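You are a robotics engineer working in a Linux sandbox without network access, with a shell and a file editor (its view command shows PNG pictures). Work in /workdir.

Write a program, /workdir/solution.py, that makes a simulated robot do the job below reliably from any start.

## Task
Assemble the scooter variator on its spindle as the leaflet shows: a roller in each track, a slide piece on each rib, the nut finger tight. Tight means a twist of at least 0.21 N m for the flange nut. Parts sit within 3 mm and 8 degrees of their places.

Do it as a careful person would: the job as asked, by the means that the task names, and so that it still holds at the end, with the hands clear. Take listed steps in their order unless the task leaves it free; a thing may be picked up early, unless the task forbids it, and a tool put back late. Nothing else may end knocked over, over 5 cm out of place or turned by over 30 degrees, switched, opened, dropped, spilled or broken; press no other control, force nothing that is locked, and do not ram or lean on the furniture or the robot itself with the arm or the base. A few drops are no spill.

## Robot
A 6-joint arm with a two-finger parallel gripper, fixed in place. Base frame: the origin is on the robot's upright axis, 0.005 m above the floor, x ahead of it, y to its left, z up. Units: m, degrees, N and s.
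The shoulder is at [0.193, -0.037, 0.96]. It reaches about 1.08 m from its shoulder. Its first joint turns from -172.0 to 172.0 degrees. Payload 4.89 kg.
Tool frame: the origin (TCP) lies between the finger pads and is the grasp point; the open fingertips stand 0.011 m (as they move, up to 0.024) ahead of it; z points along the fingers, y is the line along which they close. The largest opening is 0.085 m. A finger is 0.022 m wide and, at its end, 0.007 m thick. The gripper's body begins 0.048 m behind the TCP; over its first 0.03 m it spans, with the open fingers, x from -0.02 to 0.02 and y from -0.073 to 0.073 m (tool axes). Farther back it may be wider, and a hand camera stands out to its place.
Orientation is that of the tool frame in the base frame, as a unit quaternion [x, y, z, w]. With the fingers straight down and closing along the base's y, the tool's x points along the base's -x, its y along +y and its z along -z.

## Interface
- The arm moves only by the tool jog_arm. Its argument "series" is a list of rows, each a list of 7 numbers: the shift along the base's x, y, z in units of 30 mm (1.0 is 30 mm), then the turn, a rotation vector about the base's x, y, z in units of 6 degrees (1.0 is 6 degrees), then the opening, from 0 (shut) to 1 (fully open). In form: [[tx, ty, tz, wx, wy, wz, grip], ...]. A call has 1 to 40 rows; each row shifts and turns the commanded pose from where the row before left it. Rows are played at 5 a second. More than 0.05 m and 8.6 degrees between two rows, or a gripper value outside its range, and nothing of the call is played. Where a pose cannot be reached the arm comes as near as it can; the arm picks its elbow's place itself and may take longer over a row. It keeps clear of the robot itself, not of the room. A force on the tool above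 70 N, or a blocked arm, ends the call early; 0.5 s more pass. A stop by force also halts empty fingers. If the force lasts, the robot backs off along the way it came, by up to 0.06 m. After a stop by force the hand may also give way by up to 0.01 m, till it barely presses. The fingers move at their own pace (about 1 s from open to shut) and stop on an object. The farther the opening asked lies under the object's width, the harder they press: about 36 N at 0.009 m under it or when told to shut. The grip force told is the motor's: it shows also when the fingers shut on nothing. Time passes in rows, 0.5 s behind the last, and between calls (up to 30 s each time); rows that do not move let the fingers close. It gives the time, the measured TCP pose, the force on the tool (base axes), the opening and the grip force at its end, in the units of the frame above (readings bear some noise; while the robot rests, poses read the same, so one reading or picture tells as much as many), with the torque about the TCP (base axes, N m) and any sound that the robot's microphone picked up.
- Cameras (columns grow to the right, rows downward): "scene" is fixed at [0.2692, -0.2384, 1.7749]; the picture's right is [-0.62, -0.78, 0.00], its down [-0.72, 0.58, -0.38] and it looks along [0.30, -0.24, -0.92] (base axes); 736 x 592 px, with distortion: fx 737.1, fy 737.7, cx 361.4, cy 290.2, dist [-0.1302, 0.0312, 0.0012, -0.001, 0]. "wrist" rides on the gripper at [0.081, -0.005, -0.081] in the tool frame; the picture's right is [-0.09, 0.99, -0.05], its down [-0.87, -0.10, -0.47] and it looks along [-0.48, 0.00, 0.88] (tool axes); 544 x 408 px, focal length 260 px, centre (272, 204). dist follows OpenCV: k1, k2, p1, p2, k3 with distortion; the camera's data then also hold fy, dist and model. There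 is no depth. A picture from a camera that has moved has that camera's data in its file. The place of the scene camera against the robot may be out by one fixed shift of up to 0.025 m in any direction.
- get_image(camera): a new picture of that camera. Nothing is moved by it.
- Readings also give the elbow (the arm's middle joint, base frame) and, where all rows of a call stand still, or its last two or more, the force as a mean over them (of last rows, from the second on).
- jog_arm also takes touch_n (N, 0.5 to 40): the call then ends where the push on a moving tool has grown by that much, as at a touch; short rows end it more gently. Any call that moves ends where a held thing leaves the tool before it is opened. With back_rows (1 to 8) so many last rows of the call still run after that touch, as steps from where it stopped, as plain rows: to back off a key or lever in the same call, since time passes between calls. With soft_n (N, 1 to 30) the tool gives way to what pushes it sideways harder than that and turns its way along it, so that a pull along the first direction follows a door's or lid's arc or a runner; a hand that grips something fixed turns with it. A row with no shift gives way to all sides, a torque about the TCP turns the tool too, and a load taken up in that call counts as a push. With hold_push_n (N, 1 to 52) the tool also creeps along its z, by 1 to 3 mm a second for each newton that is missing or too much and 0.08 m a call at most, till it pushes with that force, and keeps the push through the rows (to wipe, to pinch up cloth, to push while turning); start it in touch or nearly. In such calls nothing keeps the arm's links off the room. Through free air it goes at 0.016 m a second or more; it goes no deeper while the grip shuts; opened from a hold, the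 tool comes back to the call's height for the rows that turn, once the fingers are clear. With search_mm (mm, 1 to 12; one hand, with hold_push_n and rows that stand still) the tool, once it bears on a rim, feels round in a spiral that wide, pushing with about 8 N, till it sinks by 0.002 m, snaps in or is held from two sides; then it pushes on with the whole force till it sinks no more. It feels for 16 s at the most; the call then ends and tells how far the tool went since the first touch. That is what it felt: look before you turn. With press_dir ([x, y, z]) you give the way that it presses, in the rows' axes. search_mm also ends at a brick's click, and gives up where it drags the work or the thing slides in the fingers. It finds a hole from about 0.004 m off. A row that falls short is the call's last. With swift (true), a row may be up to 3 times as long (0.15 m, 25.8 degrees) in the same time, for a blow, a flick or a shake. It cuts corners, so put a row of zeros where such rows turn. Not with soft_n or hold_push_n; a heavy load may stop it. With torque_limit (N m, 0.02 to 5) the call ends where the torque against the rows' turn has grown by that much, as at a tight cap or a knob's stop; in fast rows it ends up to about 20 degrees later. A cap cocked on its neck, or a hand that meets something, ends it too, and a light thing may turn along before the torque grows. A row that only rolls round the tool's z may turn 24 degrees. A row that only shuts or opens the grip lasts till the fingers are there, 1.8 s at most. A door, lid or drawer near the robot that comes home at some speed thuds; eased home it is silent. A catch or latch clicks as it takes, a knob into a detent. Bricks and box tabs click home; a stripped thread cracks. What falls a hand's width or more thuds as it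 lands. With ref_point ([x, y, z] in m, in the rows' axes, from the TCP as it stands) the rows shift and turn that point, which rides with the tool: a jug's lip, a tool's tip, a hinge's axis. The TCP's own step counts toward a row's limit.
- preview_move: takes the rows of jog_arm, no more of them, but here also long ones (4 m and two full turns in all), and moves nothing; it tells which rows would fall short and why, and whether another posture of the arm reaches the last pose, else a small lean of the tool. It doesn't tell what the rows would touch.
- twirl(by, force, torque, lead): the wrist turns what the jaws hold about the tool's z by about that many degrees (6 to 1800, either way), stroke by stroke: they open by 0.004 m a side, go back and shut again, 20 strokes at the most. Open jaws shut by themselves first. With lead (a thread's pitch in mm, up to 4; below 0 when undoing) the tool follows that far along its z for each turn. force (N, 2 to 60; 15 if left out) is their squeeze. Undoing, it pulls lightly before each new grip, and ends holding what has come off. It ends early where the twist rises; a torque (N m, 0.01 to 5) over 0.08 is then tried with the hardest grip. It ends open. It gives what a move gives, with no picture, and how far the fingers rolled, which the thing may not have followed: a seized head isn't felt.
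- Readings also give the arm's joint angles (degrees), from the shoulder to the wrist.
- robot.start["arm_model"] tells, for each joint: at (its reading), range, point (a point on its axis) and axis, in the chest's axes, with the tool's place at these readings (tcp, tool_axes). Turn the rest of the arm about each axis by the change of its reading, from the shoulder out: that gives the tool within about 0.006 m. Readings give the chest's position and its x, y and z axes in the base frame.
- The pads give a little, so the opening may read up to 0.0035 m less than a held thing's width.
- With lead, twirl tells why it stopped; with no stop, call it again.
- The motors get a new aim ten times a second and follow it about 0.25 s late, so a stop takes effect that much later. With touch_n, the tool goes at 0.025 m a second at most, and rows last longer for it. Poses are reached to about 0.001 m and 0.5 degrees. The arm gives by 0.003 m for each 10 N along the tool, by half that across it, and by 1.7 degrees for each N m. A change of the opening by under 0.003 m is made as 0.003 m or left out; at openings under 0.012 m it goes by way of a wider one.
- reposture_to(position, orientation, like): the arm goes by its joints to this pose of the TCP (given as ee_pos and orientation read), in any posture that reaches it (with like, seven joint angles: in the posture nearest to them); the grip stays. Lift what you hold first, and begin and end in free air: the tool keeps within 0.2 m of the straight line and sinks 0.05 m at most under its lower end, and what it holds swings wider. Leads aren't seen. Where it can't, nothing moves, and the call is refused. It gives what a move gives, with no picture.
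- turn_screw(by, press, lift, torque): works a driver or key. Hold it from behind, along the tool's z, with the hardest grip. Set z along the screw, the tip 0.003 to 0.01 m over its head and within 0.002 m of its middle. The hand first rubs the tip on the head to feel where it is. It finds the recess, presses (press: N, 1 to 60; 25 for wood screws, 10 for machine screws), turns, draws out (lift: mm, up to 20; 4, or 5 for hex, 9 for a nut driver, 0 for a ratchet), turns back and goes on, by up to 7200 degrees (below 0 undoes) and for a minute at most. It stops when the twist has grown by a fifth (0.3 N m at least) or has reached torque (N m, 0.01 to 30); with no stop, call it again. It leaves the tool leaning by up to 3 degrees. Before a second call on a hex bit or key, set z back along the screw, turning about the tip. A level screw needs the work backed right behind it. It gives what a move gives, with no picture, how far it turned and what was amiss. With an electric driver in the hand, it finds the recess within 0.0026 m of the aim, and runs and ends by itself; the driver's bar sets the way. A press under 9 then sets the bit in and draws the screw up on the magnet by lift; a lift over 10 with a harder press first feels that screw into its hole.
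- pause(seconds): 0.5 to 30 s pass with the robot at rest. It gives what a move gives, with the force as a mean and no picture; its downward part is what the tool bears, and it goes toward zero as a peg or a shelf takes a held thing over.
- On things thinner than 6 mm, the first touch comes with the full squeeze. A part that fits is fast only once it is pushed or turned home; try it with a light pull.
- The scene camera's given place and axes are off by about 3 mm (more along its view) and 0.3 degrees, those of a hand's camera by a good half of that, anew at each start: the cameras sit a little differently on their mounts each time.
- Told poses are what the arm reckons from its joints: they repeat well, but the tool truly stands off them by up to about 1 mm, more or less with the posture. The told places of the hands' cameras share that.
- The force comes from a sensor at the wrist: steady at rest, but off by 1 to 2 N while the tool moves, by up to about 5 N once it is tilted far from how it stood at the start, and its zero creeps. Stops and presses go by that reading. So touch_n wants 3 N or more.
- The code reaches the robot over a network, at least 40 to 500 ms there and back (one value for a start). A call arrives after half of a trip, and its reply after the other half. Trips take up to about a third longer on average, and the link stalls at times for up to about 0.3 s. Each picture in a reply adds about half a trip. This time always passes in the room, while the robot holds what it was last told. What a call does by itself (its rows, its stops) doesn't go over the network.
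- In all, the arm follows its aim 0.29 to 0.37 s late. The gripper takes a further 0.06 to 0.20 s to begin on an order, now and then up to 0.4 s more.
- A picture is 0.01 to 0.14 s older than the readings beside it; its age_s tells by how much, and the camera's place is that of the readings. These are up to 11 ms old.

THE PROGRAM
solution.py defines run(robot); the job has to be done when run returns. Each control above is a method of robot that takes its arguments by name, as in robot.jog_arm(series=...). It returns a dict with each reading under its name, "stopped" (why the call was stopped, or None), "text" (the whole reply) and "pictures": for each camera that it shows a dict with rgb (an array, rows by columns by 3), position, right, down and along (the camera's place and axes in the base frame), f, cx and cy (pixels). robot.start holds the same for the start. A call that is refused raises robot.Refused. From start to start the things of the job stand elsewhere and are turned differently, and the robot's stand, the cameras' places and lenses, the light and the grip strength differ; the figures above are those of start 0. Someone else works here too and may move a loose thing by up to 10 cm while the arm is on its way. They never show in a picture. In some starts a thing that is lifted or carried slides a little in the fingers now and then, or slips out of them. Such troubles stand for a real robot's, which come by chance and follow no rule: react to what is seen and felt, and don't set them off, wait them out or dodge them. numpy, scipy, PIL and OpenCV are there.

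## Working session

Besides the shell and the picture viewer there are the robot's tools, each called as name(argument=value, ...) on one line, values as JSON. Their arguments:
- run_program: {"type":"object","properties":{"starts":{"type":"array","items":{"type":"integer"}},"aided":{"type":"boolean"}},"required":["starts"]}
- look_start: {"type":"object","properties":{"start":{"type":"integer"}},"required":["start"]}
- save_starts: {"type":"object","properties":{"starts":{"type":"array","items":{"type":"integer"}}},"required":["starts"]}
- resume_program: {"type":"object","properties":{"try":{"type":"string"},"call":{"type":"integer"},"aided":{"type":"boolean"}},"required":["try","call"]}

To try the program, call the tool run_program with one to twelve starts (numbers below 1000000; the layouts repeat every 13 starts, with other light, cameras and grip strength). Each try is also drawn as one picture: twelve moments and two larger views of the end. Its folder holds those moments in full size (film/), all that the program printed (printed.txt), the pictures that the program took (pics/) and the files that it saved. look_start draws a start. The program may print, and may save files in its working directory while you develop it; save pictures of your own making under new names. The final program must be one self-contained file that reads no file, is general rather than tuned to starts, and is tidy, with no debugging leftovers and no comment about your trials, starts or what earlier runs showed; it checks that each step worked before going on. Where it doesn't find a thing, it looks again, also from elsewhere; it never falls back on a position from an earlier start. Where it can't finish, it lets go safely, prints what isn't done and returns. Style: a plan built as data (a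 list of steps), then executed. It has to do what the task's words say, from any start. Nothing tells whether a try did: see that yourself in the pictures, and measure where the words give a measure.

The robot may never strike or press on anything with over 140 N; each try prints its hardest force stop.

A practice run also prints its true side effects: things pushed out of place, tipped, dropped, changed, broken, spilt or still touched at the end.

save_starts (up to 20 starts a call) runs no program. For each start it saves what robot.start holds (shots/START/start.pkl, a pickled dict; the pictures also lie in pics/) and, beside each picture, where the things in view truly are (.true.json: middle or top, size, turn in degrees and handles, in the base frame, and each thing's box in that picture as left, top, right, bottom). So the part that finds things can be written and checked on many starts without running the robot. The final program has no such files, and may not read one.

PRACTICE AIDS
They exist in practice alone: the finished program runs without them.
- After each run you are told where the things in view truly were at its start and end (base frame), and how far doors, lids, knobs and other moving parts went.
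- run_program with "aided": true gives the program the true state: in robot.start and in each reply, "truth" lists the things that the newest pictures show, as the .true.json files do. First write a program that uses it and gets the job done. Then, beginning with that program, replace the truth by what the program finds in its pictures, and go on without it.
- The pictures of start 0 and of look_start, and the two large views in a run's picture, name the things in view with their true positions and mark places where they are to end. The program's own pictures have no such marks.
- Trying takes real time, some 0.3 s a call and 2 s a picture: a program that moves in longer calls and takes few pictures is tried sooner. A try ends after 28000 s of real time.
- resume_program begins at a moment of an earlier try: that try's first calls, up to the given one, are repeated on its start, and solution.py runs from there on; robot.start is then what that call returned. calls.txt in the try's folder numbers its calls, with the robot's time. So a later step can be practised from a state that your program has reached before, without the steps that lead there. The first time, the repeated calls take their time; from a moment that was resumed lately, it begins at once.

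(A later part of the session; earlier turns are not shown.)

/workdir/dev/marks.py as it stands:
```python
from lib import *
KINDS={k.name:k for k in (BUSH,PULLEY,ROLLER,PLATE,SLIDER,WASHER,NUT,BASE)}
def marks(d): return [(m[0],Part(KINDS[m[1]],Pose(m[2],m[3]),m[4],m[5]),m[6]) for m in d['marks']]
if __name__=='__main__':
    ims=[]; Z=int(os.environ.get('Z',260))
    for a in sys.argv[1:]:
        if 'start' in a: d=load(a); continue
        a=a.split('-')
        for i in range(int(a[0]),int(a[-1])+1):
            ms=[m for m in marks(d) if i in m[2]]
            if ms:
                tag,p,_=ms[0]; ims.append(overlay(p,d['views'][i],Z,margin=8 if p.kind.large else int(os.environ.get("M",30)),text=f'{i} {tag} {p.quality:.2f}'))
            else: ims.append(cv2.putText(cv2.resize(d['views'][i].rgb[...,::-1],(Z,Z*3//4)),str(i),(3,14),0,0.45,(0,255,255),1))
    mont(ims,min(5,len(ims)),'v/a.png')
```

```bash
cd /workdir && cat src/h_job.py
```

```text
# ------------------------------------------------------------------ the job

BENCH_HEIGHT = 745.0          # usual height of a workbench; only where the search begins
SURVEY = ((260, -150), (260, 0), (75, 0), (75, -150), (-110, -150), (-110, 0))
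SURVEY_SHIFTS = ((0, 0), (0, -90), (70, -30))     # one after the other, when it looks again
ATTEMPTS = 12
NUT_PITCH = 1.25
NUT_TORQUE, PROOF_TORQUE = 0.32, 0.25     # N m; the task asks for 0.21
ACROSS_TRACK = (0, 1.2, -1.2, 0, 2.4, -2.4, 0.6, -0.6, 1.8, -1.8)       # places to try a roller at
# Places to try a slide piece at, outward and sideways from its seat on the rib and in the notch.
ASTRIDE = ((-1.3, 0), (-1.6, 0.35), (-1.6, -0.35), (-2.8, 0), (-2, 0.7), (-2, -0.7), (-4, 0), (-2, 1.1), (-2, -1.1))
INTO_NOTCH = ((0, 0), (-0.8, 0), (0.6, 0), (-0.3, 0.6), (-0.3, -0.6), (-1.6, 0), (0.3, 1.1), (0.3, -1.1), (1.4, 0))


class Job:
    def __init__(self, robot, parts_list):
        self.robot, self.parts_list = robot, parts_list
        self.arm = Arm(robot)
        self.bench = self.hand = self.spindle = None

    # -- finding the work

    def find_work(self):
        """Finds the spindle, calibrates the hand camera on it and takes stock of the parts."""
        arm = self.arm
        base, views = self.find_spindle()
        over = base.pose.to_world(UP * 145)
        facing = arm.links.facing(Pose(over, arm.aim.axes))
        for roll in (-135, -45, 45, 135):
            arm.move(arm.links.nearest(Pose(over, downward(facing + roll))))
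            views.append(arm.look())
        base = fit(base, views, shift=(5, 5, 5), growth=0.03, mount=arm.mount,
                   spans=(6, 5, 4, 3, 3, 2, 2, 1.5, 1.5, 1))
        error = self.touch_spindle(base, facing)
        arm.mount.p = arm.mount.p - UP * error
        base.pose = base.pose.shifted(UP * error)
        self.spindle = fit(base, views[-4:], twist=(0.3, 0.3, 1), spans=(1.5, 1, 1)).pose
        print("base", base.pose.p, "scale %.4f q %.2f dz %.2f" % (base.scale, base.quality, error), "spindle top", self.spindle.to_world(UP * 96) - base.pose.to_world(UP * 96), "tilt %.2f" % self.spindle.tilt)  #DBG
        self.bench = Bench(base, views)
        self.hand = Handler(arm, self.bench)
        self.bench.take_stock(views, self.missing())
        _after_survey(self)  #DBG

    def find_spindle(self):
        """The spindle base and an overview of the bench. The arm may hide it, so it swings aside between looks."""
        arm, home, shoulder = self.arm, self.arm.home, self.arm.links.shoulder
        drawn_in = (home.p - shoulder) * [0.9, 0.9, 1] + UP * 50
        aside = [Pose(shoulder + turn(UP * by) @ drawn_in, turn(-UP * by) @ home.axes) for by in (9, -9, 18, -18)]
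        for pose in [home] + aside:
            arm.move(arm.links.nearest(Pose([*arm.aim.p[:2], pose.p[2]], arm.aim.axes)), pose, opening=FULL_OPENING)
            scene = View(self.robot.get_image(camera="scene")["pictures"]["scene"])
            rough, eye = max(((find_base(view, np.r_[shoulder[:2], BENCH_HEIGHT]), view.camera.p)
                              for view in (scene, arm.look())), key=lambda pair: pair[0].quality)
            print("rough q %.2f" % rough.quality); VIEWS.clear()  #DBG
            if rough.quality < FOUND:
                continue
            rough.pose = face_leaflet(rough, scene)
            u, v, height = rough.pose.to_local(pose.p)
            arm.move(arm.links.nearest(Pose(rough.pose.to_world([max(u, 75), v, max(height, 260)]), pose.axes)))
            views = self.overview(self.survey_poses(rough.pose)[:4])
            sight = rough.pose.p - eye
            base = best_fit([rough.at(rough.pose.shifted(sight / sight[2] * dz)) for dz in range(-40, 41, 4)],
                            views, 45, step=1.5, shift=(5, 5, 5), growth=0.03)
            if base.quality > 0.25:
                return base, views + self.overview(self.survey_poses(base.pose)[4:])
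        raise Failed("the spindle was not found")

    def touch_spindle(self, base, yaw):
        """How much higher the spindle's end is to the touch than it looks."""
        arm = self.arm
        top = Pose(base.pose.to_world(UP * (SPINDLE_TOP * base.scale + tip_reach(0))), downward(yaw))
        arm.move(top.shifted(UP * 25), opening=0)
        arm.move(top.shifted(UP * 13), rest=1)
        error = arm.lower(top.p[2] - 15, force=3, pace=1) - 15
        touched = arm.reading["stopped"]
        arm.rise(30)
        if not touched:
            raise Failed("the spindle is not where it was seen")
        return error

    def survey_poses(self, frame, shift=(0, 0)):
        return [self.arm.links.nearest(Pose(frame.to_world([u, v, 215]), downward(frame.yaw + 90)))
                for u, v in np.add(SURVEY, shift)]

    def overview(self, poses):
        views = []
        for pose in poses:
            self.arm.move(pose, opening=FULL_OPENING)
            views.append(self.arm.look())
        return views

    def missing(self):
        return {kind: count - len(self.bench.mounted(kind)) for kind, count in self.parts_list.items()}

    def lacks(self, kind):
        """Whether a part of this kind is neither fitted nor surely seen."""
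        return sum(part.kind is kind and part.quality > FOUND for part in self.bench.loose) < self.missing()[kind]

    def look_again(self, shift):
        poses = self.survey_poses(self.bench.frame, shift)
        self.hand.travel(poses[0])
        views = self.overview(poses)
        self.follow_stack(views, span=60)
        self.bench.take_stock(views, self.missing())

    # -- fetching

    def fetch(self, kind, seats):
        """Gets a part of this kind into the hand, held so that it can go into one of the seats."""
        hand, part = self.hand, self.choose(kind, seats)
        for burden in self.lying_on(part):
            self.move_aside(burden, hand.choose_grip(hand.inspect(burden)))
        for _ in range(6):
            grip = hand.choose_grip(hand.inspect(part), seats)
            if grip and grip.final:
                return hand.pick(part, grip)
            part = self.move_aside(part, grip)
        raise Retry(f"the {kind.name} did not come to lie the right way up")

    def clear_base(self):
        """Moves aside the parts that would be hard to take once the variator stands beside them."""
        bench, hand = self.bench, self.hand
        variator = VARIATOR.placed(bench.frame, bench.scale)
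        for part in [part for part in bench.loose if variator.distance(part.centre()) < 45]:
            grip = hand.choose_grip(part, expected=[variator])
            if not (grip and grip.final):
                self.move_aside(part, hand.choose_grip(hand.inspect(part)))

    def choose(self, kind, seats):
        """The loose part of this kind to take next: one that has strayed onto the work, or the easiest."""
        parts = sorted((part for part in self.bench.loose if part.kind is kind), key=lambda part: -part.quality)
        if not parts:
            raise Retry(f"no {kind.name} is in sight")
        strays = [part for part in parts if part.quality > FOUND and self.bench.uneven(part.centre())]
        awkward = []
        for part in [] if strays or len(parts) == 1 else parts:
            grip = self.hand.choose_grip(part, seats)
            if grip and grip.final:
                return part
            awkward += [part] if grip else []
        return (strays + awkward + parts)[0]

    def lying_on(self, part):
        return [other for other in self.bench.loose if part.kind.large and not other.kind.large
                and apart(other.centre(), part.centre()) < part.kind.radius * part.scale + 5]

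    def move_aside(self, part, grip):
        if grip is None:
            raise Retry(f"the {part.kind.name} lies where the fingers cannot take it")
        self.hand.pick(part, grip)
        return self.hand.set_down(grip.up @ grip.tool.axes)

    # -- seats

    def on_spindle(self, height, yaws=range(0, 360, 15)):
        return [Pose(self.spindle.to_world(UP * height * self.bench.scale), turn(UP * yaw)) for yaw in yaws]

    def height_of(self, kind):
        """How high the top of a fitted part is on the spindle, at nominal size."""
        part, = self.bench.mounted(kind)
        return self.spindle.to_local(part.pose.p)[2] / part.scale + kind.high

    def bush_seats(self):
        return either_way(self.on_spindle(DISC_TOP), BUSH, self.bench.scale)

    def pulley_seats(self):
        return self.on_spindle(self.height_of(BUSH) - BUSH.high, self.rib_bearing() + np.array([0, 120, 240]))

    def rib_bearing(self):
        """One rib points to the front, as in the leaflet's view from above."""
        return self.bench.frame.yaw - 90

    def roller_seats(self):
        pulley, = self.bench.mounted(PULLEY)
        seats = [pulley.pose @ Pose((heading(yaw) * ROLLER_AT + UP * (TRACK_FLOOR + ROLLER_RADIUS)) * pulley.scale,
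                                    turn(UP * yaw) @ LYING) for yaw in range(30, 360, 60)]
        return self.vacant(seats, ROLLER)

    def plate_seats(self):
        pulley, = self.bench.mounted(PULLEY)
        return self.on_spindle(self.height_of(BUSH), pulley.pose.yaw + np.array([0, 120, 240]))

    def slider_seats(self):
        pulley, = self.bench.mounted(PULLEY)
        seats = [pulley.pose @ Pose((heading(yaw) * SLIDER_AT + UP * (RIB_TOP - SLOT_TOP)) * pulley.scale, turn(UP * yaw))
                 for yaw in (0, 120, 240)]
        return self.vacant(seats, SLIDER)

    def washer_seats(self):
        return either_way(self.on_spindle(self.height_of(PLATE) - WASHER.low), WASHER, self.bench.scale)

    def nut_seats(self):
        return self.on_spindle(self.height_of(WASHER))

    def vacant(self, seats, kind):
        return [seat for seat in seats if all(apart(seat.p, part.pose.p) > 12 for part in self.bench.mounted(kind))]

    # -- fitting

    def follow_stack(self, views, screens=(), span=12):
        """Measures anew where the pulley and the plate are: they have play, and may have turned by span."""
        bench = self.bench
        for part in bench.mounted(PLATE) + bench.mounted(PULLEY):
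            turns = range(-span, span + 1, 2)
            if part.kind is PULLEY and bench.mounted(PLATE):
                lag = wrap(bench.mounted(PLATE)[0].pose.yaw - part.pose.yaw, 120)
                turns = [lag] if bench.mounted(SLIDER) else lag + np.arange(-8, 9, 2)
            above = [bench.base] + bench.fitted[bench.fitted.index(part) + 1:]
            seen = best_fit([part.turned(turn(UP * by)) for by in turns], views, 1.2,
                            [*screens, *(solid for other in above for solid in other.solids())],
                            shift=(1, 1, 0.01), twist=(0.01, 0.01, 3 if span else 0.01))
            print("    ", part.kind.name[-6:], self.spindle.to_local(seen.pose.p)[:2], "%.1f" % wrap(seen.pose.yaw - self.rib_bearing(), 120), "q %.2f" % seen.quality)  #DBG
            if seen.quality > GLIMPSED:
                for rider in bench.mounted(ROLLER if part.kind is PULLEY else SLIDER):
                    rider.pose = seen.pose @ part.pose.inverse() @ rider.pose
                part.pose = seen.pose

    def true_up(self, kind, yaw, slack, play):
        """Turns the pulley or the plate by its hub to within slack of yaw, and centres it within play."""
        arm, (part,) = self.arm, self.bench.mounted(kind)
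        width, facing = 2 * part.solids()[-1].radius, arm.links.facing(Pose(part.pose.p, downward(0)))
        for _ in range(2):
            offset = self.spindle.to_local(part.pose.p) * [1, 1, 0] @ self.spindle.axes.T
            twist = wrap(part.pose.yaw - yaw, 120)
            if abs(twist) < slack and np.linalg.norm(offset) < play:
                return
            print("true up", kind.name, offset, "%.1f" % twist)  #DBG
            axes = downward(facing + wrap(bearing(offset) + 90 - facing, 180))
            hub = part.solids()[-1]
            hold = hub.pose.to_world(UP * (hub.height - 4 + tip_reach(width))) - offset
            self.hand.travel(Pose(hold + UP * HOVER, axes), width + 9)
            arm.settle(Pose(hold + UP * 7, axes), (0.6, 0.2))
            if arm.lower(hold[2]) < 1.5:
                arm.grip(0)
                turned = Pose(arm.aim.p, turn(-UP * twist) @ axes)
                arm.move(arm.aim.shifted(UP), turned.shifted(UP), turned, pace=1)
            self.hand.release(width + 9)
            self.follow_stack(self.hand.look_closely(part, lean_and_yaw(axes)[1], (30, 0)))
            play += 0.5

    def hover(self, seats, height, outward=0):
        """Brings the held part that far over and outside a seat, and sees how both stand; returns the seat."""
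        hand = self.hand
        seat = next(iter(hand.aims(hand.held, seats())), None)
        if seat is None:
            raise Retry("no seat can be reached with this grip")
        hand.travel(self.tool_at(seat).shifted(UP * height + heading(seat.yaw) * outward))
        view = hand.check_hold()
        self.follow_stack([view], hand.held.at(view.tool @ hand.held.pose).solids(),
                          span=12 if hand.held.kind is SLIDER else 0)
        seat = nearest_seat(seats(), seat)
        if angle_between(self.tool_at(seat).axes[:, 2], -UP) > 16:
            raise Retry("the part has turned in the fingers")
        return seat

    def tool_at(self, seat):
        """The tool's pose when the held part is in the seat."""
        return seat @ squared(self.hand.held).pose.inverse()

    def over_spindle(self, seats):
        """Holds the part just over the spindle's end; returns its seat."""
        top = self.spindle.to_world(UP * SPINDLE_TOP * self.bench.scale)
        way = top[2] - self.hand.held.at(seats()[0]).foot()
        seat = self.hover(seats, way + 12)
        self.arm.settle(self.tool_at(seat).shifted([*(top - seat.p)[:2], way + 3]), 0.3)
        print("  over", self.arm.pose.p - self.tool_at(seat).p, "roll %.0f" % self.arm.links.roll(self.arm.pose), "lean", lean_and_yaw(self.tool_at(seat).axes)[0])  #DBG
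        return seat

    def bear_down(self, seat, force=4.0):
        """Lowers the held part until it bears; returns how far it still is from the seat."""
        left = self.arm.lower(self.tool_at(seat).p[2] - 4, force) - 4
        self.hand.check_load()
        print("  bears, left %.2f" % left, (self.arm.pose.p - self.tool_at(seat).p) @ seat.axes, (self.arm.reading["stopped"] or "")[:30])  #DBG
        return left

    def slide_on(self, seats):
        """Threads the held part onto the spindle, feeling round wherever it catches on a rim."""
        arm, seat = self.arm, self.over_spindle(seats)
        enough = 10 if self.hand.held.kind in (BUSH, PULLEY) else 3.5
        for _ in range(6):
            if self.bear_down(seat) > enough:
                arm.move(rest=3, hold_push_n=8, search_mm=3)
                print("  search", self.arm.pose.p - self.tool_at(seat).p, self.arm.reading["stopped"])  #DBG
            left = arm.pose.p[2] - self.tool_at(seat).p[2]
            if left <= enough:
                return self.let_go(seat)
            arm.rise(4)
            self.hand.check_hold()
            arm.settle(self.tool_at(seat).shifted(UP * (left + 3)), 0.3)
        arm.rise(self.way_clear() + 25)
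        raise Retry("the part did not go down the spindle")

    def lay_in_track(self, seats):
        """Leads the roller over the rim into a track's upper end, from where it rolls home.

        Farther in, the hub and the ribs leave the fingers no room.
        """
        arm, hand, (pulley,) = self.arm, self.hand, self.bench.mounted(PULLEY)

        def upper_end(seat):
            """Where the roller is when the fingertips rest on the pulley's rim."""
            rim = pulley.pose.p + (heading(seat.yaw) * RAMP_AT + UP * RIM_TOP) * pulley.scale
            return Pose(rim - UP * (hand.held.pose.p[2] - tip_reach(arm.opening)), seat.axes)

        place = self.hover(lambda: [upper_end(seat) for seat in seats()], 14, outward=31)
        below_rim = pulley.pose.p[2] + RIM_TOP * pulley.scale - hand.held.at(place).foot()
        over = self.tool_at(place).shifted(UP * (below_rim + 3))
        arm.move(over.shifted(heading(place.yaw) * 22), over, pace=12)
        enough = 1.7
        for aside in ACROSS_TRACK:
            arm.settle(self.tool_at(place).shifted(place.axes[:, 2] * aside + UP * 7), (0.6, 0.25))
            left = self.bear_down(place, 3)
            arm.rise(0.7)
            if left < enough:
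                self.let_go(place, 3.4)
                return nearest_seat(seats(), place)
            enough = np.clip(left - 1.6, enough, 3.5)       # well under the top of a wall
        arm.rise(self.way_clear())
        raise Retry("the roller did not go into its track")

    def set_on_rib(self, seats):
        """Sets the slide piece astride its rib, and leads it from there into the plate's notch."""
        scale = self.bench.scale
        entry = (SLIDER_HALF[2] + SLOT_TOP) * scale
        seat = self.hover(seats, entry + 12)
        plate, = self.bench.mounted(PLATE)
        notch = seat.to_local(plate.pose.p + heading(seat.yaw + wrap(plate.pose.yaw - seat.yaw, 120)) * SLIDER_AT * scale)
        print("  notch off", notch[:2])  #DBG
        left = self.try_places(seat, ASTRIDE, entry + 1.5, entry - 2)
        self.try_places(seat, notch[:2] + INTO_NOTCH, left, 3)
        return self.let_go(seat)

    def try_places(self, seat, places, left, depth):
        """Lowers the held part at one place after another, until less than depth is left to go."""
        height = left + 1
        for x, y in places:
            if left < depth:
                break
            self.arm.rise(1)
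            self.arm.settle(self.tool_at(seat).shifted(seat.axes @ [x, y, height]), (0.3, 0.15))
            left = self.bear_down(seat, 3)
            if left > depth:
                self.hand.check_hold()
                left = self.arm.pose.p[2] - self.tool_at(seat).p[2]
        if left > depth:
            self.arm.rise(self.way_clear())
            raise Retry("the part did not go into its seat")
        return left

    def screw_on(self, seats):
        """Sets the nut on the thread's end and runs it down."""
        seat = self.over_spindle(seats)
        self.bear_down(seat)
        for _ in range(8):
            stopped = self.arm.twirl(NUT_TORQUE, NUT_PITCH)
            print("  twirl", self.arm.pose.p - self.tool_at(seat).p, stopped, self.arm.reading["fingers rolled"], "roll %.0f" % self.arm.links.roll(self.arm.pose))  #DBG
            if stopped and self.resists(PROOF_TORQUE):
                return self.let_go(seat)
        self.let_go(seat)
        raise Failed("the nut did not get tight")

    def resists(self, torque):
        """Whether the nut between the open fingers withstands that twist."""
        arm, opening = self.arm, self.arm.opening
        arm.grip(0)
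        start, before = arm.aim, arm.reading["wrist_torque"][2]
        stopped = arm.move(Pose(start.p, turn(-UP * 9) @ start.axes), pace=0.25, torque_limit=torque)
        print("  proof", stopped, before, arm.reading["wrist_torque"], "turned %.1f" % rotvec_of(arm.pose.axes @ start.axes.T)[2], "open %.1f" % arm.opening)  #DBG
        arm.grip(opening)
        return bool(stopped)

    def way_clear(self):
        """How far the hand has to rise for the fingertips to clear the spindle."""
        return max(25, self.spindle.to_world(UP * (SPINDLE_TOP * self.bench.scale + 42))[2] - self.arm.aim.p[2])

    def let_go(self, seat, gap=7):
        self.hand.release(self.arm.opening + gap, self.way_clear())
        return seat

    def look_into(self, part, yaw, lifts=(0,)):
        """Looks toward yaw for a part that should be there, or that much higher; returns it and the views."""
        bench, kind = self.bench, part.kind
        guesses = [part.turned(turn(UP * by)) for by in (range(0, kind.rests[0][1], 6) if kind.centred else ())]
        if kind is ROLLER:
            askew = [part.pose.axes[:, 0] * by for by in (-50, -35, 35, 50)] + [UP * 90]
            guesses += [part.at(part.pose.shifted(UP * 2)).turned(turn(by)) for by in askew]
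        views = self.hand.look_closely(part.at(part.pose.shifted(UP * np.mean(lifts))), yaw, (30, 0))
        seen = max((best_fit([guess.at(guess.pose.shifted(UP * lift)) for guess in [part] + guesses],
                             views, 3, bench.stack(), keep=5, **LOOSE) for lift in lifts),
                   key=lambda guess: guess.quality)
        if kind is WASHER and not darkens_hub(seen, views):
            seen.quality = 0.0
        self.follow_stack(views, seen.solids())
        return seen, views

    def confirm(self, kind, seat):
        """Looks whether such a part sits in the seat, from up to three sides, and if so counts it as fitted."""
        bench, links, part = self.bench, self.arm.links, Part(kind, seat, self.bench.scale)
        facing, outward = links.facing(self.arm.aim), bearing(seat.p - self.spindle.p)
        sides = sorted(facing + np.array([0, 60, -60, 120, -120]),
                       key=lambda yaw: abs(yaw - facing - links.roll(self.arm.aim)))
        if kind is ROLLER:
            sides = [yaw for yaw in sides if abs(wrap(yaw - outward)) < 135]
        for yaw in sides[:3]:
            seen, views = self.look_into(part, yaw)
            off = seen.centre() - part.centre()
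            lean = abs(wrap(angle_between(seen.pose.axes[:, 2], seat.axes[:, 2]), 180))
            seated = seen.quality > FOUND and np.hypot(*off[:2]) < 4 and abs(off[2]) < 2.2 and lean < 10
            print("  confirm", "OK" if seated else "BAD", kind.name[-6:], [v.index for v in views], "q %.2f" % seen.quality, off, "lean %.1f" % lean, "r %.1f z %.1f" % (apart(self.spindle.p, seen.pose.p) / bench.scale, self.spindle.to_local(seen.pose.p)[2] / bench.scale), "t", self.arm.reading["clock"])  #DBG
            _mark("confirm", seen, views)  #DBG
            if seated:
                bench.fitted.append(fit(seen.levelled(), views, bench.stack(), spans=(1.5, 1, 1)))
                bench.loose = [other for other in bench.loose if self.missing()[other.kind]
                               and not (other.kind is kind and taken(other.centre(), [seen]))]
                return True
        return False

    def search_seats(self, kind, seats):
        """Looks for a missing part in its seats and up the spindle, and counts what is there as loose."""
        bench, top = self.bench, self.spindle.p[2] + SPINDLE_TOP * self.bench.scale
        for seat in seats[:1] if kind.centred else seats:
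            lifts = np.arange(0, top - seat.p[2] if kind.centred else 1, 3)
            seen, views = self.look_into(Part(kind, seat, bench.scale), self.arm.links.facing(self.arm.aim), lifts)
            print("  search seat again", kind.name[-6:], [v.index for v in views], "q %.2f" % seen.quality, self.spindle.to_local(seen.pose.p), "tilt %.0f" % seen.pose.tilt)  #DBG
            _mark("seat", seen, views)  #DBG
            if seen.quality > FOUND:
                bench.loose = [part for part in bench.loose if not taken(part.centre(), [seen])] + [seen]

    def search_under_disc(self, kind):
        """Looks for a missing part from all round the base, where it cannot be seen from above."""
        bench = self.bench
        views = [view for spot in bench.round_disc(40) for view in self.hand.look_at(
            Part(ROLLER, Pose(spot + UP * ROLLER_HALF), bench.scale), bearing(bench.frame.p - spot), (42,))]
        if views:
            bench.gather_under_disc(kind, views)

    def found_in_seat(self, kind, seats):
        """Whether a part that is missing, or was taken for loose, turns out to sit in one of the seats."""
        bench = self.bench
        if self.lacks(kind):
            self.search_seats(kind, seats)
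        pairs = [(part, nearest_seat(seats, part.pose)) for part in bench.loose if part.kind is kind]
        return any(np.linalg.norm(part.at(seat).centre() - part.centre()) < 6 and self.confirm(kind, seat)
                   for part, seat in pairs)

    def fit_part(self, kind, seats_of, method):
        """Fetches a part, brings it into one of its seats by that method, and checks it there."""
        seats = partial(seats_of, self)
        if self.found_in_seat(kind, seats()):
            return
        if self.lacks(kind) and not kind.large:
            self.search_under_disc(kind)
        if kind in (ROLLER, PLATE):
            self.true_up(PULLEY, self.rib_bearing(), 3.5, 0.6 if kind is PLATE else 3)
        if kind is SLIDER and not self.bench.mounted(SLIDER):
            self.true_up(PLATE, self.bench.mounted(PULLEY)[0].pose.yaw, 1.4, 1.5)
        self.fetch(kind, seats())
        if not self.confirm(kind, method(self, seats)):
            raise Retry("the part does not sit in its seat")

    def recount(self, kind, seats_of, method):
        """Looks whether all parts of a kind are still in their seats, and makes good what is missing."""
        bench = self.bench
        while self.missing()[kind]:
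            self.fit_part(kind, seats_of, method)
        views = self.hand.look_closely(bench.mounted(PULLEY)[0], self.arm.links.facing(self.arm.aim), (25, 0))
        for part in bench.mounted(kind):
            if best_fit([part], views, 1.5, bench.solids(part)).quality < FOUND:
                print("  recount again", kind.name, "q %.2f" % best_fit([part], views, 1.5, bench.solids(part)).quality)  #DBG
                bench.fitted.remove(part)
                self.confirm(kind, nearest_seat(seats_of(self), part.pose))
        if self.missing()[kind]:
            raise Retry(f"a {kind.name} has left its seat")

    def withdraw(self):
        """Takes the empty hand away from the work."""
        aside = Pose(self.bench.frame.to_world([75, -150, 215]), downward(lean_and_yaw(self.arm.aim.axes)[1]))
        self.hand.travel(self.arm.links.nearest(aside), FULL_OPENING)

    # -- running the plan

    def do(self, step):
        """Does a step. After a mishap it frees the hand or looks over the bench, and tries again."""
        for attempt in range(ATTEMPTS):
            try:
                if self.hand and self.hand.held:
                    self.hand.set_down()
                if self.hand and attempt:
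                    self.look_again(SURVEY_SHIFTS[(attempt - 1) % len(SURVEY_SHIFTS)])
                return step.action(self, *step.arguments)
            except Retry as reason:
                print(f"{step.name}: {reason}; trying again")
        raise Failed(f"{ATTEMPTS} attempts came to nothing")


def darkens_hub(washer, views):
    """Whether that ring is the black washer: the gold hub under it has the same outline."""
    top = washer.centre() + UP * WASHER.high
    ring, plate = ([np.median(view.colours(top + points), 0) + 5 for view in views]
                   for points in (COMPASS * 9.5, COMPASS * 24 - UP * 12))
    return np.mean(np.log(np.divide(ring, plate)) @ [1.3, 0, -1]) < -0.22


def nearest_seat(seats, pose):
    return min(seats, key=lambda seat: np.linalg.norm(seat.p - pose.p) + np.linalg.norm(seat.axes - pose.axes))


def either_way(seats, kind, scale):
    """The seats, and the same with the part turned end for end."""
    return seats + [seat @ Pose(UP * (kind.low + kind.high) * scale, INVERTED) for seat in seats]


@dataclass
class Step:
    name: str
    action: callable
    arguments: tuple = ()


def fitting(name, kind, seats, method, count=1):
    """The steps that fit so many parts of a kind; several are counted over at the end."""
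    steps = [Step(name.format(number + 1), Job.fit_part, (kind, seats, method)) for number in range(count)]
    return steps + [Step(f"count the {kind.name}s", Job.recount, (kind, seats, method))] * (count > 1)


PLAN = [
    Step("find the spindle and the parts", Job.find_work),
    Step("clear the spindle base", Job.clear_base),
    *fitting("drive bush onto the spindle", BUSH, Job.bush_seats, Job.slide_on),
    *fitting("sliding pulley over the bush", PULLEY, Job.pulley_seats, Job.slide_on),
    *fitting("roller {} into a track", ROLLER, Job.roller_seats, Job.lay_in_track, 6),
    *fitting("ramp plate over the ribs", PLATE, Job.plate_seats, Job.slide_on),
    *fitting("slide piece {} onto a rib", SLIDER, Job.slider_seats, Job.set_on_rib, 3),
    *fitting("thrust washer onto the spindle", WASHER, Job.washer_seats, Job.slide_on),
    *fitting("flange nut on and finger tight", NUT, Job.nut_seats, Job.screw_on),
    Step("take the hand clear", Job.withdraw),
]


def run(robot):
    job = Job(robot, Counter(step.arguments[0] for step in PLAN if step.action is Job.fit_part))
    _JOB.append(job)  #DBG
    for number, step in enumerate(PLAN):
        try:
            job.do(step)
        except (Failed, robot.Refused) as reason:
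            print(f"Stopped: {reason}")
            print("Not done: " + "; ".join(left.name for left in PLAN[number:]))
            if job.hand:
                with suppress(Failed, robot.Refused):
                    job.do(PLAN[-1])
            return
    print("The variator is assembled and its nut is tight.")
```

```bash
cd /workdir && cat src/b_shapes.py | sed -n 1,250p
```

```text
# ------------------------------------------------------------------ models of the parts
# An edge sample is a row: point, tangent, the normals of its two faces, kind, weight and
# its lighter side as seen from above (1 left, -1 right, 0 either).

SHARP, OUTLINE = 0, 1


def line(a, b, first=UP, second=UP, kind=SHARP, weight=1.0, step=1.6, light=0):
    a, b = np.array(a, float), np.array(b, float)
    count = max(2, int(np.linalg.norm(b - a) / step))
    points = a + (b - a) * np.linspace(0, 1, count + 2)[1:-1, None]
    return np.c_[points, np.tile([*unit(b - a), *first, *second, kind, weight, light], (count, 1))]


def strip(a, b, half, step):
    """Both edges of a narrow, light top face that runs along x."""
    return np.vstack([line(a + EY * half * side, b + EY * half * side, step=step, light=-side)
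                      for side in (-1, 1)])


def circle(radius, z, face=UP, side=0, kind=SHARP, weight=1.0, count=24, arc=(0, 360), at=(0, 0), light=0):
    """A level circle between a flat face and a wall that faces out (side 1) or in (-1)."""
    out = np.array([heading(a) for a in np.linspace(*arc, 2 * count + 1)[1::2]])
    flat = np.tile(face, (count, 1))
    return np.c_[out * radius + [*at, z], np.cross(UP, out), flat, out * side if side else flat,
                 np.tile([kind, weight, light], (count, 1))]


def around(count, edges, start=0.0):
    """The edges repeated evenly about the z axis."""
    edges = np.vstack(edges)
    return np.vstack([np.c_[(edges[:, :12].reshape(-1, 3) @ turn(UP * a).T).reshape(-1, 12),
                            edges[:, 12:]] for a in start + np.arange(count) * 360 / count])


def barrel(radius, low, high, weight=1.0, step=2.0):
    """The outline of an upright cylinder's wall."""
    return around(40, [line([radius, 0, low], [radius, 0, high], heading(-4.5), heading(4.5),
                            OUTLINE, weight, step)])


def box(half):
    edges = []
    for i, j, k in ((0, 1, 2), (1, 2, 0), (2, 0, 1)):
        for a, b in itertools.product((-1, 1), repeat=2):
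            first, second, along = a * np.eye(3)[i], b * np.eye(3)[j], np.eye(3)[k]
            edges.append(line((first + second - along) * half, (first + second + along) * half,
                              first, second))
    return np.vstack(edges)


def block(half, low, high, at=(0, 0), yaw=0.0):
    return Solid(Pose([at[0], at[1], low], turn(UP * yaw)), high - low, 0, half)


STANDING, LYING, SIDEWAYS, INVERTED = np.eye(3), turn(EX * 90), turn(EY * 90), turn(EX * 180)


@dataclass(eq=False)
class Kind:
    """A kind of part. Its z axis is its axis of symmetry, upright when it stands."""
    name: str
    edges: np.ndarray
    solids: list              # the last one is what the pads take hold of
    bite: float = 0.0         # how far the fingertips go down over it
    offset: float = 0.0       # how far from the pads' middle it is held for fitting
    rests: tuple = ((STANDING, 0),)   # ways to lie, each with the turn after which it looks the same
    rings: tuple = ()         # radius and height over the bench of the circles that give it away
    colour: tuple = None      # mix of red, green and blue in which it alone stands out
    centred: bool = True      # whether the spindle goes through it

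    def __post_init__(self):
        self.edges = np.vstack(self.edges)
        points = self.edges[:, :3]
        self.radius = np.hypot(points[:, 0], points[:, 1]).max()
        self.large = bool(self.radius > 20)       # small parts may lie on it
        self.low = min(s.pose.p[2] for s in self.solids)
        self.high = max(s.pose.p[2] + s.height for s in self.solids)


BASE_HALF, BASE_TOP, BOLT_AT, DISC_LOW, DISC_TOP, SPINDLE_TOP = 62.0, 5.6, 52.3, 23.0, 38.0, 95.8
TRACK_FLOOR, RIM_TOP, HUB_TOP, HUB_RADIUS, RIB_TOP = 10.7, 28.4, 31.1, 13.3, 38.0
ROLLER_RADIUS, ROLLER_HALF = 7.5, 6.2
SLIDER_HALF, SLOT_HALF, SLOT_TOP = np.array([5.72, 4.8, 8.0]), 1.65, 1.3
NOTCH_INNER, NOTCH_HALF = 30.1, 5.25
ROLLER_AT, SLIDER_AT = 22.0, 36.6     # from the spindle's axis
RAMP_AT = 33.8                        # the upper end of a track, for a roller
GREEN = (-1.6, 1.4, 0.2)
VARIATOR = cylinder(46, 0, 84)        # the room that it takes when it is complete
RECESS = cylinder(46, 0, DISC_LOW)    # under the base's disc

BASE = Kind("spindle base", [
    circle(45.9, 28.6, count=72), circle(4.65, SPINDLE_TOP, count=16), barrel(5.7, 42, 80, step=4),
    around(4, [line([BASE_HALF, -55, BASE_TOP], [BASE_HALF, 55, BASE_TOP], weight=0.6, step=6),
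               circle(5.0, 10.5, count=10, at=(BOLT_AT, BOLT_AT))])],
    [block((BASE_HALF, BASE_HALF), 0, BASE_TOP), cylinder(46, DISC_LOW, 29),
     cylinder(36, 0, 33), cylinder(20, 0, DISC_TOP), cylinder(6, 0, SPINDLE_TOP),
     *(cylinder(6.5, 0, 10.5, (a * BOLT_AT, b * BOLT_AT)) for a in (-1, 1) for b in (-1, 1))])
BOARD = Kind("parts board", [
    around(2, [line([80, -100, 10], [80, 100, 10], step=6), line([-80, 100, 10], [80, 100, 10], step=6)])],
    [block((80, 100), 0, 10), block((20.5, 3.5), 0, 20, (55, -70)),
     *(block((71, 2.2), 0, 12.5, (0, y)) for y in (7, 23, 62, 78))])
BUSH = Kind("drive bush", [
    circle(9.45, 33.1, UP, 1, count=32), circle(6.0, 32.2), barrel(9.55, 0, 33, step=2.5),
    circle(9.45, 0.1, -UP, 1, count=32), circle(6.0, 1.0, -UP)],
    [cylinder(9.6, 0, 33.2)], bite=18, rests=((STANDING, 0), (LYING, 180)),
    rings=((9.5, 33), (6.35, 33)))
PULLEY = Kind("sliding pulley", [
    circle(45.9, RIM_TOP, count=60, light=1), circle(43.0, RIM_TOP, count=48, light=-1),
    circle(9.8, HUB_TOP, light=-1),
    around(6, [strip([inner, y, low], [outer, y, high], 0.87, 2.4) for y in (-7.65, 7.65)
               for inner, low, outer, high in ((15, 16.5, 23, 16.5), (26, 16.7, 41, 24.5))], start=30),
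    around(3, [strip([35.5, 0, 37.1], [43.3, 0, 37.1], 1.1, 1.2)]
           + [line([x, y, low], [x, y, 36.1], EX * out, EY * np.sign(y), OUTLINE, step=2.5)
              for x, low, out in ((34.5, 18, -1), (43.6, 29, 1)) for y in (-1.35, 1.35)])],
    [cylinder(46, 0, 16), *(cylinder(46, 0, top, bore=r) for r, top in ((31, 19), (37, 22), (43.3, RIM_TOP))),
     *(block((4.75, 1.35), 0, RIB_TOP, heading(a) * 39.25, a) for a in (0, 120, 240)),
     cylinder(HUB_RADIUS, 16, HUB_TOP)], bite=12, rests=((STANDING, 120),),
    rings=((45.9, RIM_TOP), (12.6, HUB_TOP), (9.8, HUB_TOP)))
ROLLER = Kind("roller", [
    *(circle(ROLLER_RADIUS - 0.4, ROLLER_HALF * end, UP * end, 1, OUTLINE) for end in (1, -1)),
    barrel(ROLLER_RADIUS, -ROLLER_HALF, ROLLER_HALF, step=1.3)],
    [cylinder(ROLLER_RADIUS, -ROLLER_HALF, ROLLER_HALF)], bite=4.4, offset=9.5,
    rests=((LYING, 180), (STANDING, 0)), colour=GREEN, centred=False)
PLATE = Kind("ramp plate", [
    circle(12.25, 13.0), circle(5.9, 13.0, count=16),
    around(3, [circle(42, 3.0, count=20, arc=(9, 111)),
               line([NOTCH_INNER, -NOTCH_HALF, 3.0], [NOTCH_INNER, NOTCH_HALF, 3.0]),
               *(line([NOTCH_INNER, y, 3.0], [41.5, y, 3.0]) for y in (-NOTCH_HALF, NOTCH_HALF))])],
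    [cylinder(42, 0, 3.0), cylinder(12.25, 3.0, 13.1)], bite=8.2, rests=((STANDING, 120),),
    rings=((42, 3.0), (12.25, 13.0), (5.9, 13.0)))
SLIDER = Kind("slide piece", [box(SLIDER_HALF)],
              [block(SLIDER_HALF[:2], -SLIDER_HALF[2], SLIDER_HALF[2])], bite=6.5,
              rests=((STANDING, 180), (LYING, 180), (SIDEWAYS, 180)), centred=False)
WASHER = Kind("thrust washer", [
    *(circle(12.4, 1.35 * end, UP * end, 1, OUTLINE, count=40) for end in (1, -1)),
    *(circle(6.4, 1.35 * end, UP * end, -1, OUTLINE) for end in (1, -1))],
    [cylinder(12.5, -1.4, 1.4)], bite=2.7, rests=((STANDING, 0), (turn(EY * 25), 360)),
    rings=((12.4, 4), (6.4, 4)))
NUT = Kind("flange nut", [
    circle(11.95, 1.9, side=1, count=32, weight=0.7), circle(6.1, 12.6),
    around(6, [line([9.0, -5.2, 12.6], [9.0, 5.2, 12.6], UP, EX, step=2),
               line([9.0, 5.2, 2.2], [9.0, 5.2, 12.6], EX, heading(60), OUTLINE, step=2)]),
    circle(11.95, 0, -UP, count=32), circle(6.4, 0, -UP)],
    [cylinder(12, 0, 2.2), cylinder(9.2, 2.2, 12.6)], bite=8.4,
    rests=((STANDING, 60), (INVERTED, 60), (turn(EY * 105), 360)),
    rings=((6.1, 12.6), (9.4, 12.6), (12, 2)))


@dataclass(eq=False)
class Part:
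    kind: Kind
    pose: Pose
    scale: float
    quality: float = 0.0      # share of the model's visible edges found in the pictures

    def at(self, pose):
        return Part(self.kind, pose, self.scale)

    def solids(self):
        return [s.placed(self.pose, self.scale) for s in self.kind.solids]

    def centre(self):
        return self.pose.to_world(UP * (self.kind.low + self.kind.high) / 2 * self.scale)

    def hull(self):
        return np.vstack([solid.rims() for solid in self.solids()])

    def foot(self):
        return self.hull()[:, 2].min()

    def turned(self, rotation):
        """The same part, turned about its centre."""
        centre = self.centre()
        return self.at(Pose(centre + rotation @ (self.pose.p - centre), rotation @ self.pose.axes))

    def resting(self, spot):
        """The same part, shifted so that it rests on the spot."""
        return self.at(self.pose.shifted(spot - [*self.centre()[:2], self.foot()]))

    def upmost(self):
        """The direction in the part that would be straight up if it lay on a level surface."""
        axes = self.pose.axes
        if self.kind is not SLIDER and abs(axes[2, 2]) < 0.7:
            return unit(UP - axes[:, 2] * axes[2, 2])
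        index = abs(axes[2]).argmax() if self.kind is SLIDER else 2
        return axes[:, index] * np.sign(axes[2, index])

    def levelled(self):
        return self.turned(swing(self.upmost(), UP))


def ways_to_lie(kind, scale, spot):
    """The part on the spot, on each of its faces and turned every way."""
    return [Part(kind, Pose(spot, turn(UP * yaw) @ rest), scale).resting(spot)
            for rest, period in kind.rests for yaw in range(0, max(period, 1), 5 if kind.large else 15)]


def ways_to_lodge(kind, scale, spot):
    """The part at every slant, sunk more or less into uneven ground."""
    return [Part(kind, Pose(spot, axes), scale).resting(spot - UP * sunk)
            for axes, sunk in zip(Rotation.random(200, 0).as_matrix(), itertools.cycle((0, 2.5, 5)))]


# ------------------------------------------------------------------ model of the hand

FULL_OPENING, PAD_HALF, PAD_THICK = 85.0, 11.0, 7.0
WRIST_RADIUS = 45.0


def tip_reach(opening):
    """How far the fingertips stand ahead of the TCP; the fingers swing on parallel links."""
    return float(np.sqrt(57.5 ** 2 - (opening / 2 - 5.5) ** 2)) - 33.3


def finger_slabs(opening):
    """One finger as slabs, each between two sections: z, half width in x, inner y, outer y."""
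    tip, y = tip_reach(opening), opening / 2
    pad = [(tip - back, PAD_HALF, y, y + PAD_THICK) for back in (0, 14, 37)]
    links = [(tip - 6, 7, y, y + 10.5), (tip - 10, 7, y, y + 13), (tip - 22, 7, y, y + 13),
             (tip - 37, 7, y, y + 13), (tip - 41, 19.5, y, y + 16), (tip - 49, 19.5, y, y + 32),
             (-62, 19.5, 0, max(63, y + 32)), (-80, 19.5, 0, 68)]
    return [*zip(pad, pad[1:]), *zip(links, links[1:])]


def finger_points(opening):
    """Points on both fingers and their links, in the tool frame."""
    levels = np.vstack([np.linspace(a, b, 2, endpoint=False) for a, b in finger_slabs(opening)])
    return np.array([[x * half, side * y, z] for z, half, inner, outer in levels
                     for x in (-1, -0.5, 0, 0.5, 1) for y in (inner, outer) for side in (-1, 1)])


def swept_tips(opening, width):
    """Points close together on the area that the fingertips sweep as they shut on that width."""
    return np.array([[x, side * y, tip_reach(max(width, 2 * (y - PAD_THICK)))] for side in (-1, 1)
                     for x in np.linspace(-PAD_HALF, PAD_HALF, 11)
                     for y in np.linspace(width / 2, opening / 2 + PAD_THICK, 6)])


def body_points():
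    """Points on the hand's body, its camera and the arm's last link, in the tool frame."""
    camera = itertools.product(range(58, 103, 11), range(-22, 23, 11), (-64, -104))
    plug = itertools.product((-62, -51), range(-18, 19, 12), (-82, -120))
    return np.vstack([*(COMPASS * 42 + UP * z for z in (-80, -105, -130, -180)), list(camera), list(plug)])


BODY_POINTS = body_points()
```

```bash
cd /workdir && cat dev/lib.py dev/t_under.py dev/tail_common.py; grep -n "flange nut" runs/036_start0/log.txt | head -30
```

```text
import glob,sys,os,pickle,json,time
sys.path.insert(0,'/workdir')
exec(compile(''.join(open(f).read() for f in sorted(glob.glob('/workdir/src/*.py'))),'solution','exec'))
from dev.mont import mont
from dev.cam import start,truth
np.set_printoptions(suppress=True,linewidth=160,precision=2)
def overlay(parts,view,size=300,screens=(),margin=10,gamma=0.8,text=''):
    if not isinstance(parts,list): parts=[parts]
    u=view.project(parts[0].hull()); c=(u.min(0)+u.max(0))/2; h=max(np.ptp(u,axis=0))/2+margin; z=size/2/h
    im=cv2.warpAffine(np.ascontiguousarray(view.rgb[...,::-1]),np.array([[z,0,(h-c[0])*z],[0,z,(h-c[1])*z]]),(size,size),flags=cv2.INTER_CUBIC)
    im=(255*(im/255)**gamma).astype(np.uint8)
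    for p in parts:
        for q in (visible_edges(p,view,screens)[1]-c+h)*z: cv2.circle(im,(int(round(q[0])),int(round(q[1]))),1 if size>=250 else 0,(0,0,255),-1)
    cv2.putText(im,text,(3,14),0,0.45,(0,255,255),1)
    return im
def load(run):
    d=pickle.load(open(f'/workdir/runs/{run}/views.pkl','rb'))
    mount=Pose(*(d.get('mount') or d['views'][-1]['mount'])); vs=[]
    for x in d['views']:
        rgb=cv2.imdecode(x['rgb'],1); p,a=x['told']
        v=View(dict(rgb=rgb,f=x['f'],cx=272,cy=204,position=p/1000,right=a[:,0],down=a[:,1],along=a[:,2]),Pose(*x['tool']),mount,x['opening'])
        v.truth=x['truth']; v.clock=x['clock']; v.opening=x['opening']; v.index=len(vs); vs.append(v)
    d['views']=vs; d['mount']=mount
    if 'base' in d: d['base']=Part(BASE,Pose(*d['base'][:2]),d['base'][2])
    return d
SURVEYS={s:('007' if s in (3,8) else '008')+f'_start{s}' for s in range(13)}
def _cand(*a): pass
from marks import *
import lib
class A: pass
d=load('028_start43'); M=marks(d); V=d['views']
be=Bench(d['base'],V[:10]); be.take_stock(V[:10],Counter(s.arguments[0] for s in PLAN if s.action is Job.fit_part)); be.loose=[]
be.fitted=[m[1] for m in M if m[0]=='confirm'][:9]
arm=A(); arm.links=Links(start(4)); arm.mount=d['mount']; arm.aim=V[-1].tool; h=Handler(arm,be)
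if 'see' in sys.argv:
    ims=[]
    for idx in ([60,61],[120,121]):
        out=[]; lib._cand=lambda s,p,b,doubt,l: out.append((p.quality,doubt,p))
        vs=[V[i] for i in idx]; t=time.time(); be.loose=[]; be.gather_under_disc(SLIDER,vs)
        for q,m,p in sorted(out,key=lambda o:-o[0])[:1]: print(idx,'%.2f mis %.2f'%(q,m),be.frame.to_local(p.centre()),'tilt %.0f'%p.pose.tilt,'%.0fs'%(time.time()-t))
        p=max(out,key=lambda o:o[0])[2]; be.loose=[p]; p.pose=p.levelled().pose; t=time.time(); g=h.choose_grip(p); print('   grip',g and (g.cost,180-g.tool.tilt,g.opening,g.tool.to_local(p.centre()),wrap(bearing(g.tool.axes[:,1])-bearing(p.pose.axes[:,2]),180)),time.time()-t)
        ims+=[overlay(max(out,key=lambda o:o[0])[2],v,240,be.solids(),margin=20) for v in vs[:2]]
    mont(ims,5,'/workdir/v/a.png')
else:
  rng=np.random.default_rng(0)
  for kind in (SLIDER,ROLLER,NUT):
    res=[]
    for n in range(int(sys.argv[1])):
        a=rng.uniform(0,360); ws=ways_to_lie(kind,be.scale,be.frame.to_world((heading(a)*50+UP*BASE_TOP)*be.scale)); p=ws[rng.integers(len(ws))]
        gap=rng.choice([0,0,4,8,12]); inner=min(apart(x,be.frame.p) for x in p.hull())
        p=p.at(p.pose.shifted(be.frame.axes@heading(a)*(37.3*be.scale+gap-inner))); be.loose=[p]
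        t=time.time(); g=h.choose_grip(p)
        res.append('a%.0f r%.0f t%.0f:%s'%(a,apart(p.centre(),be.frame.p)/be.scale,p.pose.tilt,'%.0f/%.0f'%(g.cost,180-g.tool.tilt) if g else 'NONE'))
    print(kind.name,'%.0fs'%(time.time()-t),res,flush=True)

# ---------------------------------------------------------------- DEV ONLY
import pickle as _pickle, time as _time, traceback as _tb
np.set_printoptions(suppress=True, linewidth=170, precision=2)
VIEWS = []
_look = Arm.look
def _logged_look(self):
    v = _look(self); v.index = len(VIEWS)
    VIEWS.append(dict(rgb=cv2.imencode('.png', v.rgb)[1], f=float(v.focal[0]), told=(v.told.p, v.told.axes), tool=(v.tool.p, v.tool.axes), opening=self.opening,
                      mount=(self.mount.p, self.mount.axes), clock=self.reading['clock'], truth=self.reading.get('truth')))
    return v
Arm.look = _logged_look
def _dump(**extra):
    _pickle.dump(dict(views=VIEWS, **extra), open('views.pkl', 'wb'))
_JOB = []; MARKS = []; _SETTLE = []
def _mark(tag, part, views):
    MARKS.append((tag, part.kind.name, part.pose.p, part.pose.axes, part.scale, part.quality, [v.index for v in views]))
def _after_survey(job): pass
_run = run
import builtins as _b
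_LOG = []
def print(*a):
    _LOG.append(' '.join(str(x) for x in a))
    if len(a) == 1 and ('Stopped' in str(a[0]) or 'again' in str(a[0])): _b.print(*a)
def run(robot):
    t = _time.time()
    try:
        _run(robot)
    except Exception:
        _LOG.append(_tb.format_exc()); _b.print(_tb.format_exc()[-300:])
    finally:
        job = _JOB[0]; b = job.bench.base if job.bench else None
        _dump(truth=robot.start.get('truth'), marks=MARKS, mount=(job.arm.mount.p, job.arm.mount.axes), **(dict(base=(b.pose.p, b.pose.axes, b.scale)) if b else {}))
        _LOG.append('real %.0f s, cpu %.0f s' % (_time.time() - t, _time.process_time()))
        open('log.txt', 'w').write('\n'.join(_LOG) + '\n')
_ASIDE = [0] * 99
_call = Arm.call
_KEYS = set()
def _logged_call(self, control, aim=None, **a):
    r = _call(self, control, aim, **a)
    if not _KEYS: _KEYS.update(self.reading); _KEYS.update(['mean force', 'fingers rolled', 'strokes', 'truth', 'pictures'])
    for k in [k for k in set(self.reading) - _KEYS if not k.startswith(('stop', 'twirl'))]: print('   NOTE', k, str(self.reading[k])[:120], self.reading['clock'])
    if r and 'as much as was asked' not in r and control != 'twirl': print('   STOP', r[:110], self.reading['clock'])
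    return r
Arm.call = _logged_call
def _cand(*a): pass
14:inspect flange nut [17, 18] q 0.74 moved [0.14 0.13 0.17] foot -0.4 lean 0.6 tilt 1
15:pick flange nut final True lean [ 0. -0.  0.] roll -27 open 26.4 tips 4.4 
17:TUCKED again flange nut 271
200:inspect flange nut [170, 171, 172] q 0.71 moved [-0.12  0.09 -0.24] foot 5.1 lean 1.0 tilt 1
201:pick flange nut final False lean [-16. -13.   0.] roll -7 open 26.4 tips 6.3 OUT
206:flange nut on and finger tight: the part slipped out of the fingers; trying again
210:inspect flange nut [180, 181, 182, 183] q 0.59 moved [-0.36  0.14  0.43] foot 0.4 lean 16.9 tilt 107
212:pick flange nut final False lean [ -9. -14.   0.] roll 13 open 32.0 tips 4.9 
215:inspect flange nut [185, 186] q 0.55 moved [-0.04  4.62 -2.22] foot -0.8 lean 15.9 tilt 106
217:pick flange nut final False lean [ -8. -14.   0.] roll 7 open 32.0 tips 3.9 
220:inspect flange nut [188, 189] q 0.58 moved [-0.76  0.29 -1.77] foot -0.3 lean 15.0 tilt 105
222:pick flange nut final False lean [ -7. -13.   0.] roll 7 open 32.0 tips 4.4 
225:inspect flange nut [191, 192] q 0.58 moved [-1.75  1.55 -2.04] foot -0.6 lean 15.4 tilt 105
227:pick flange nut final False lean [ -8. -13.   0.] roll 7 open 32.0 tips 4.1 
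230:inspect flange nut [194, 195] q 0.55 moved [-2.49  1.27 -1.41] foot 0.0 lean 15.4 tilt 105
232:pick flange nut final False lean [ -7. -14.   0.] roll 8 open 32.0 tips 4.7 
235:inspect flange nut [197, 198] q 0.58 moved [-1.75  1.21 -1.78] foot -0.4 lean 14.5 tilt 104
237:pick flange nut final False lean [ -7. -13.   0.] roll 8 open 32.0 tips 4.5 
240:flange nut on and finger tight: the flange nut did not come to lie the right way up; trying again
248:inspect flange nut [217, 218, 219] q 0.56 moved [ 1.14  1.9  -1.78] foot -0.1 lean 13.6 tilt 104
250:pick flange nut final False lean [ -7. -12.   0.] roll 8 open 32.0 tips 5.1 
253:inspect flange nut [221, 222] q 0.56 moved [-1.96  0.96 -1.57] foot -0.1 lean 15.2 tilt 105
255:pick flange nut final False lean [ -7. -13.   0.] roll 9 open 31.9 tips 4.6 
258:inspect flange nut [224, 225] q 0.52 moved [-2.22  1.92 -1.89] foot -0.6 lean 13.6 tilt 104
260:pick flange nut final False lean [ -6. -12.   0.] roll 9 open 31.9 tips 4.6 
263:inspect flange nut [227, 228] q 0.55 moved [-0.23  0.66 -1.64] foot -0.2 lean 15.3 tilt 105
265:pick flange nut final False lean [ -7. -13.   0.] roll 8 open 32.0 tips 4.5 
268:inspect flange nut [230, 231] q 0.46 moved [-3.27  1.49 -1.55] foot -0.3 lean 13.1 tilt 103
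270:pick flange nut final False lean [ -7. -11.   0.] roll 7 open 31.9 tips 5.0 
273:inspect flange nut [233, 234] q 0.53 moved [-2.15  2.26 -1.68] foot -0.6 lean 12.0 tilt 102
```

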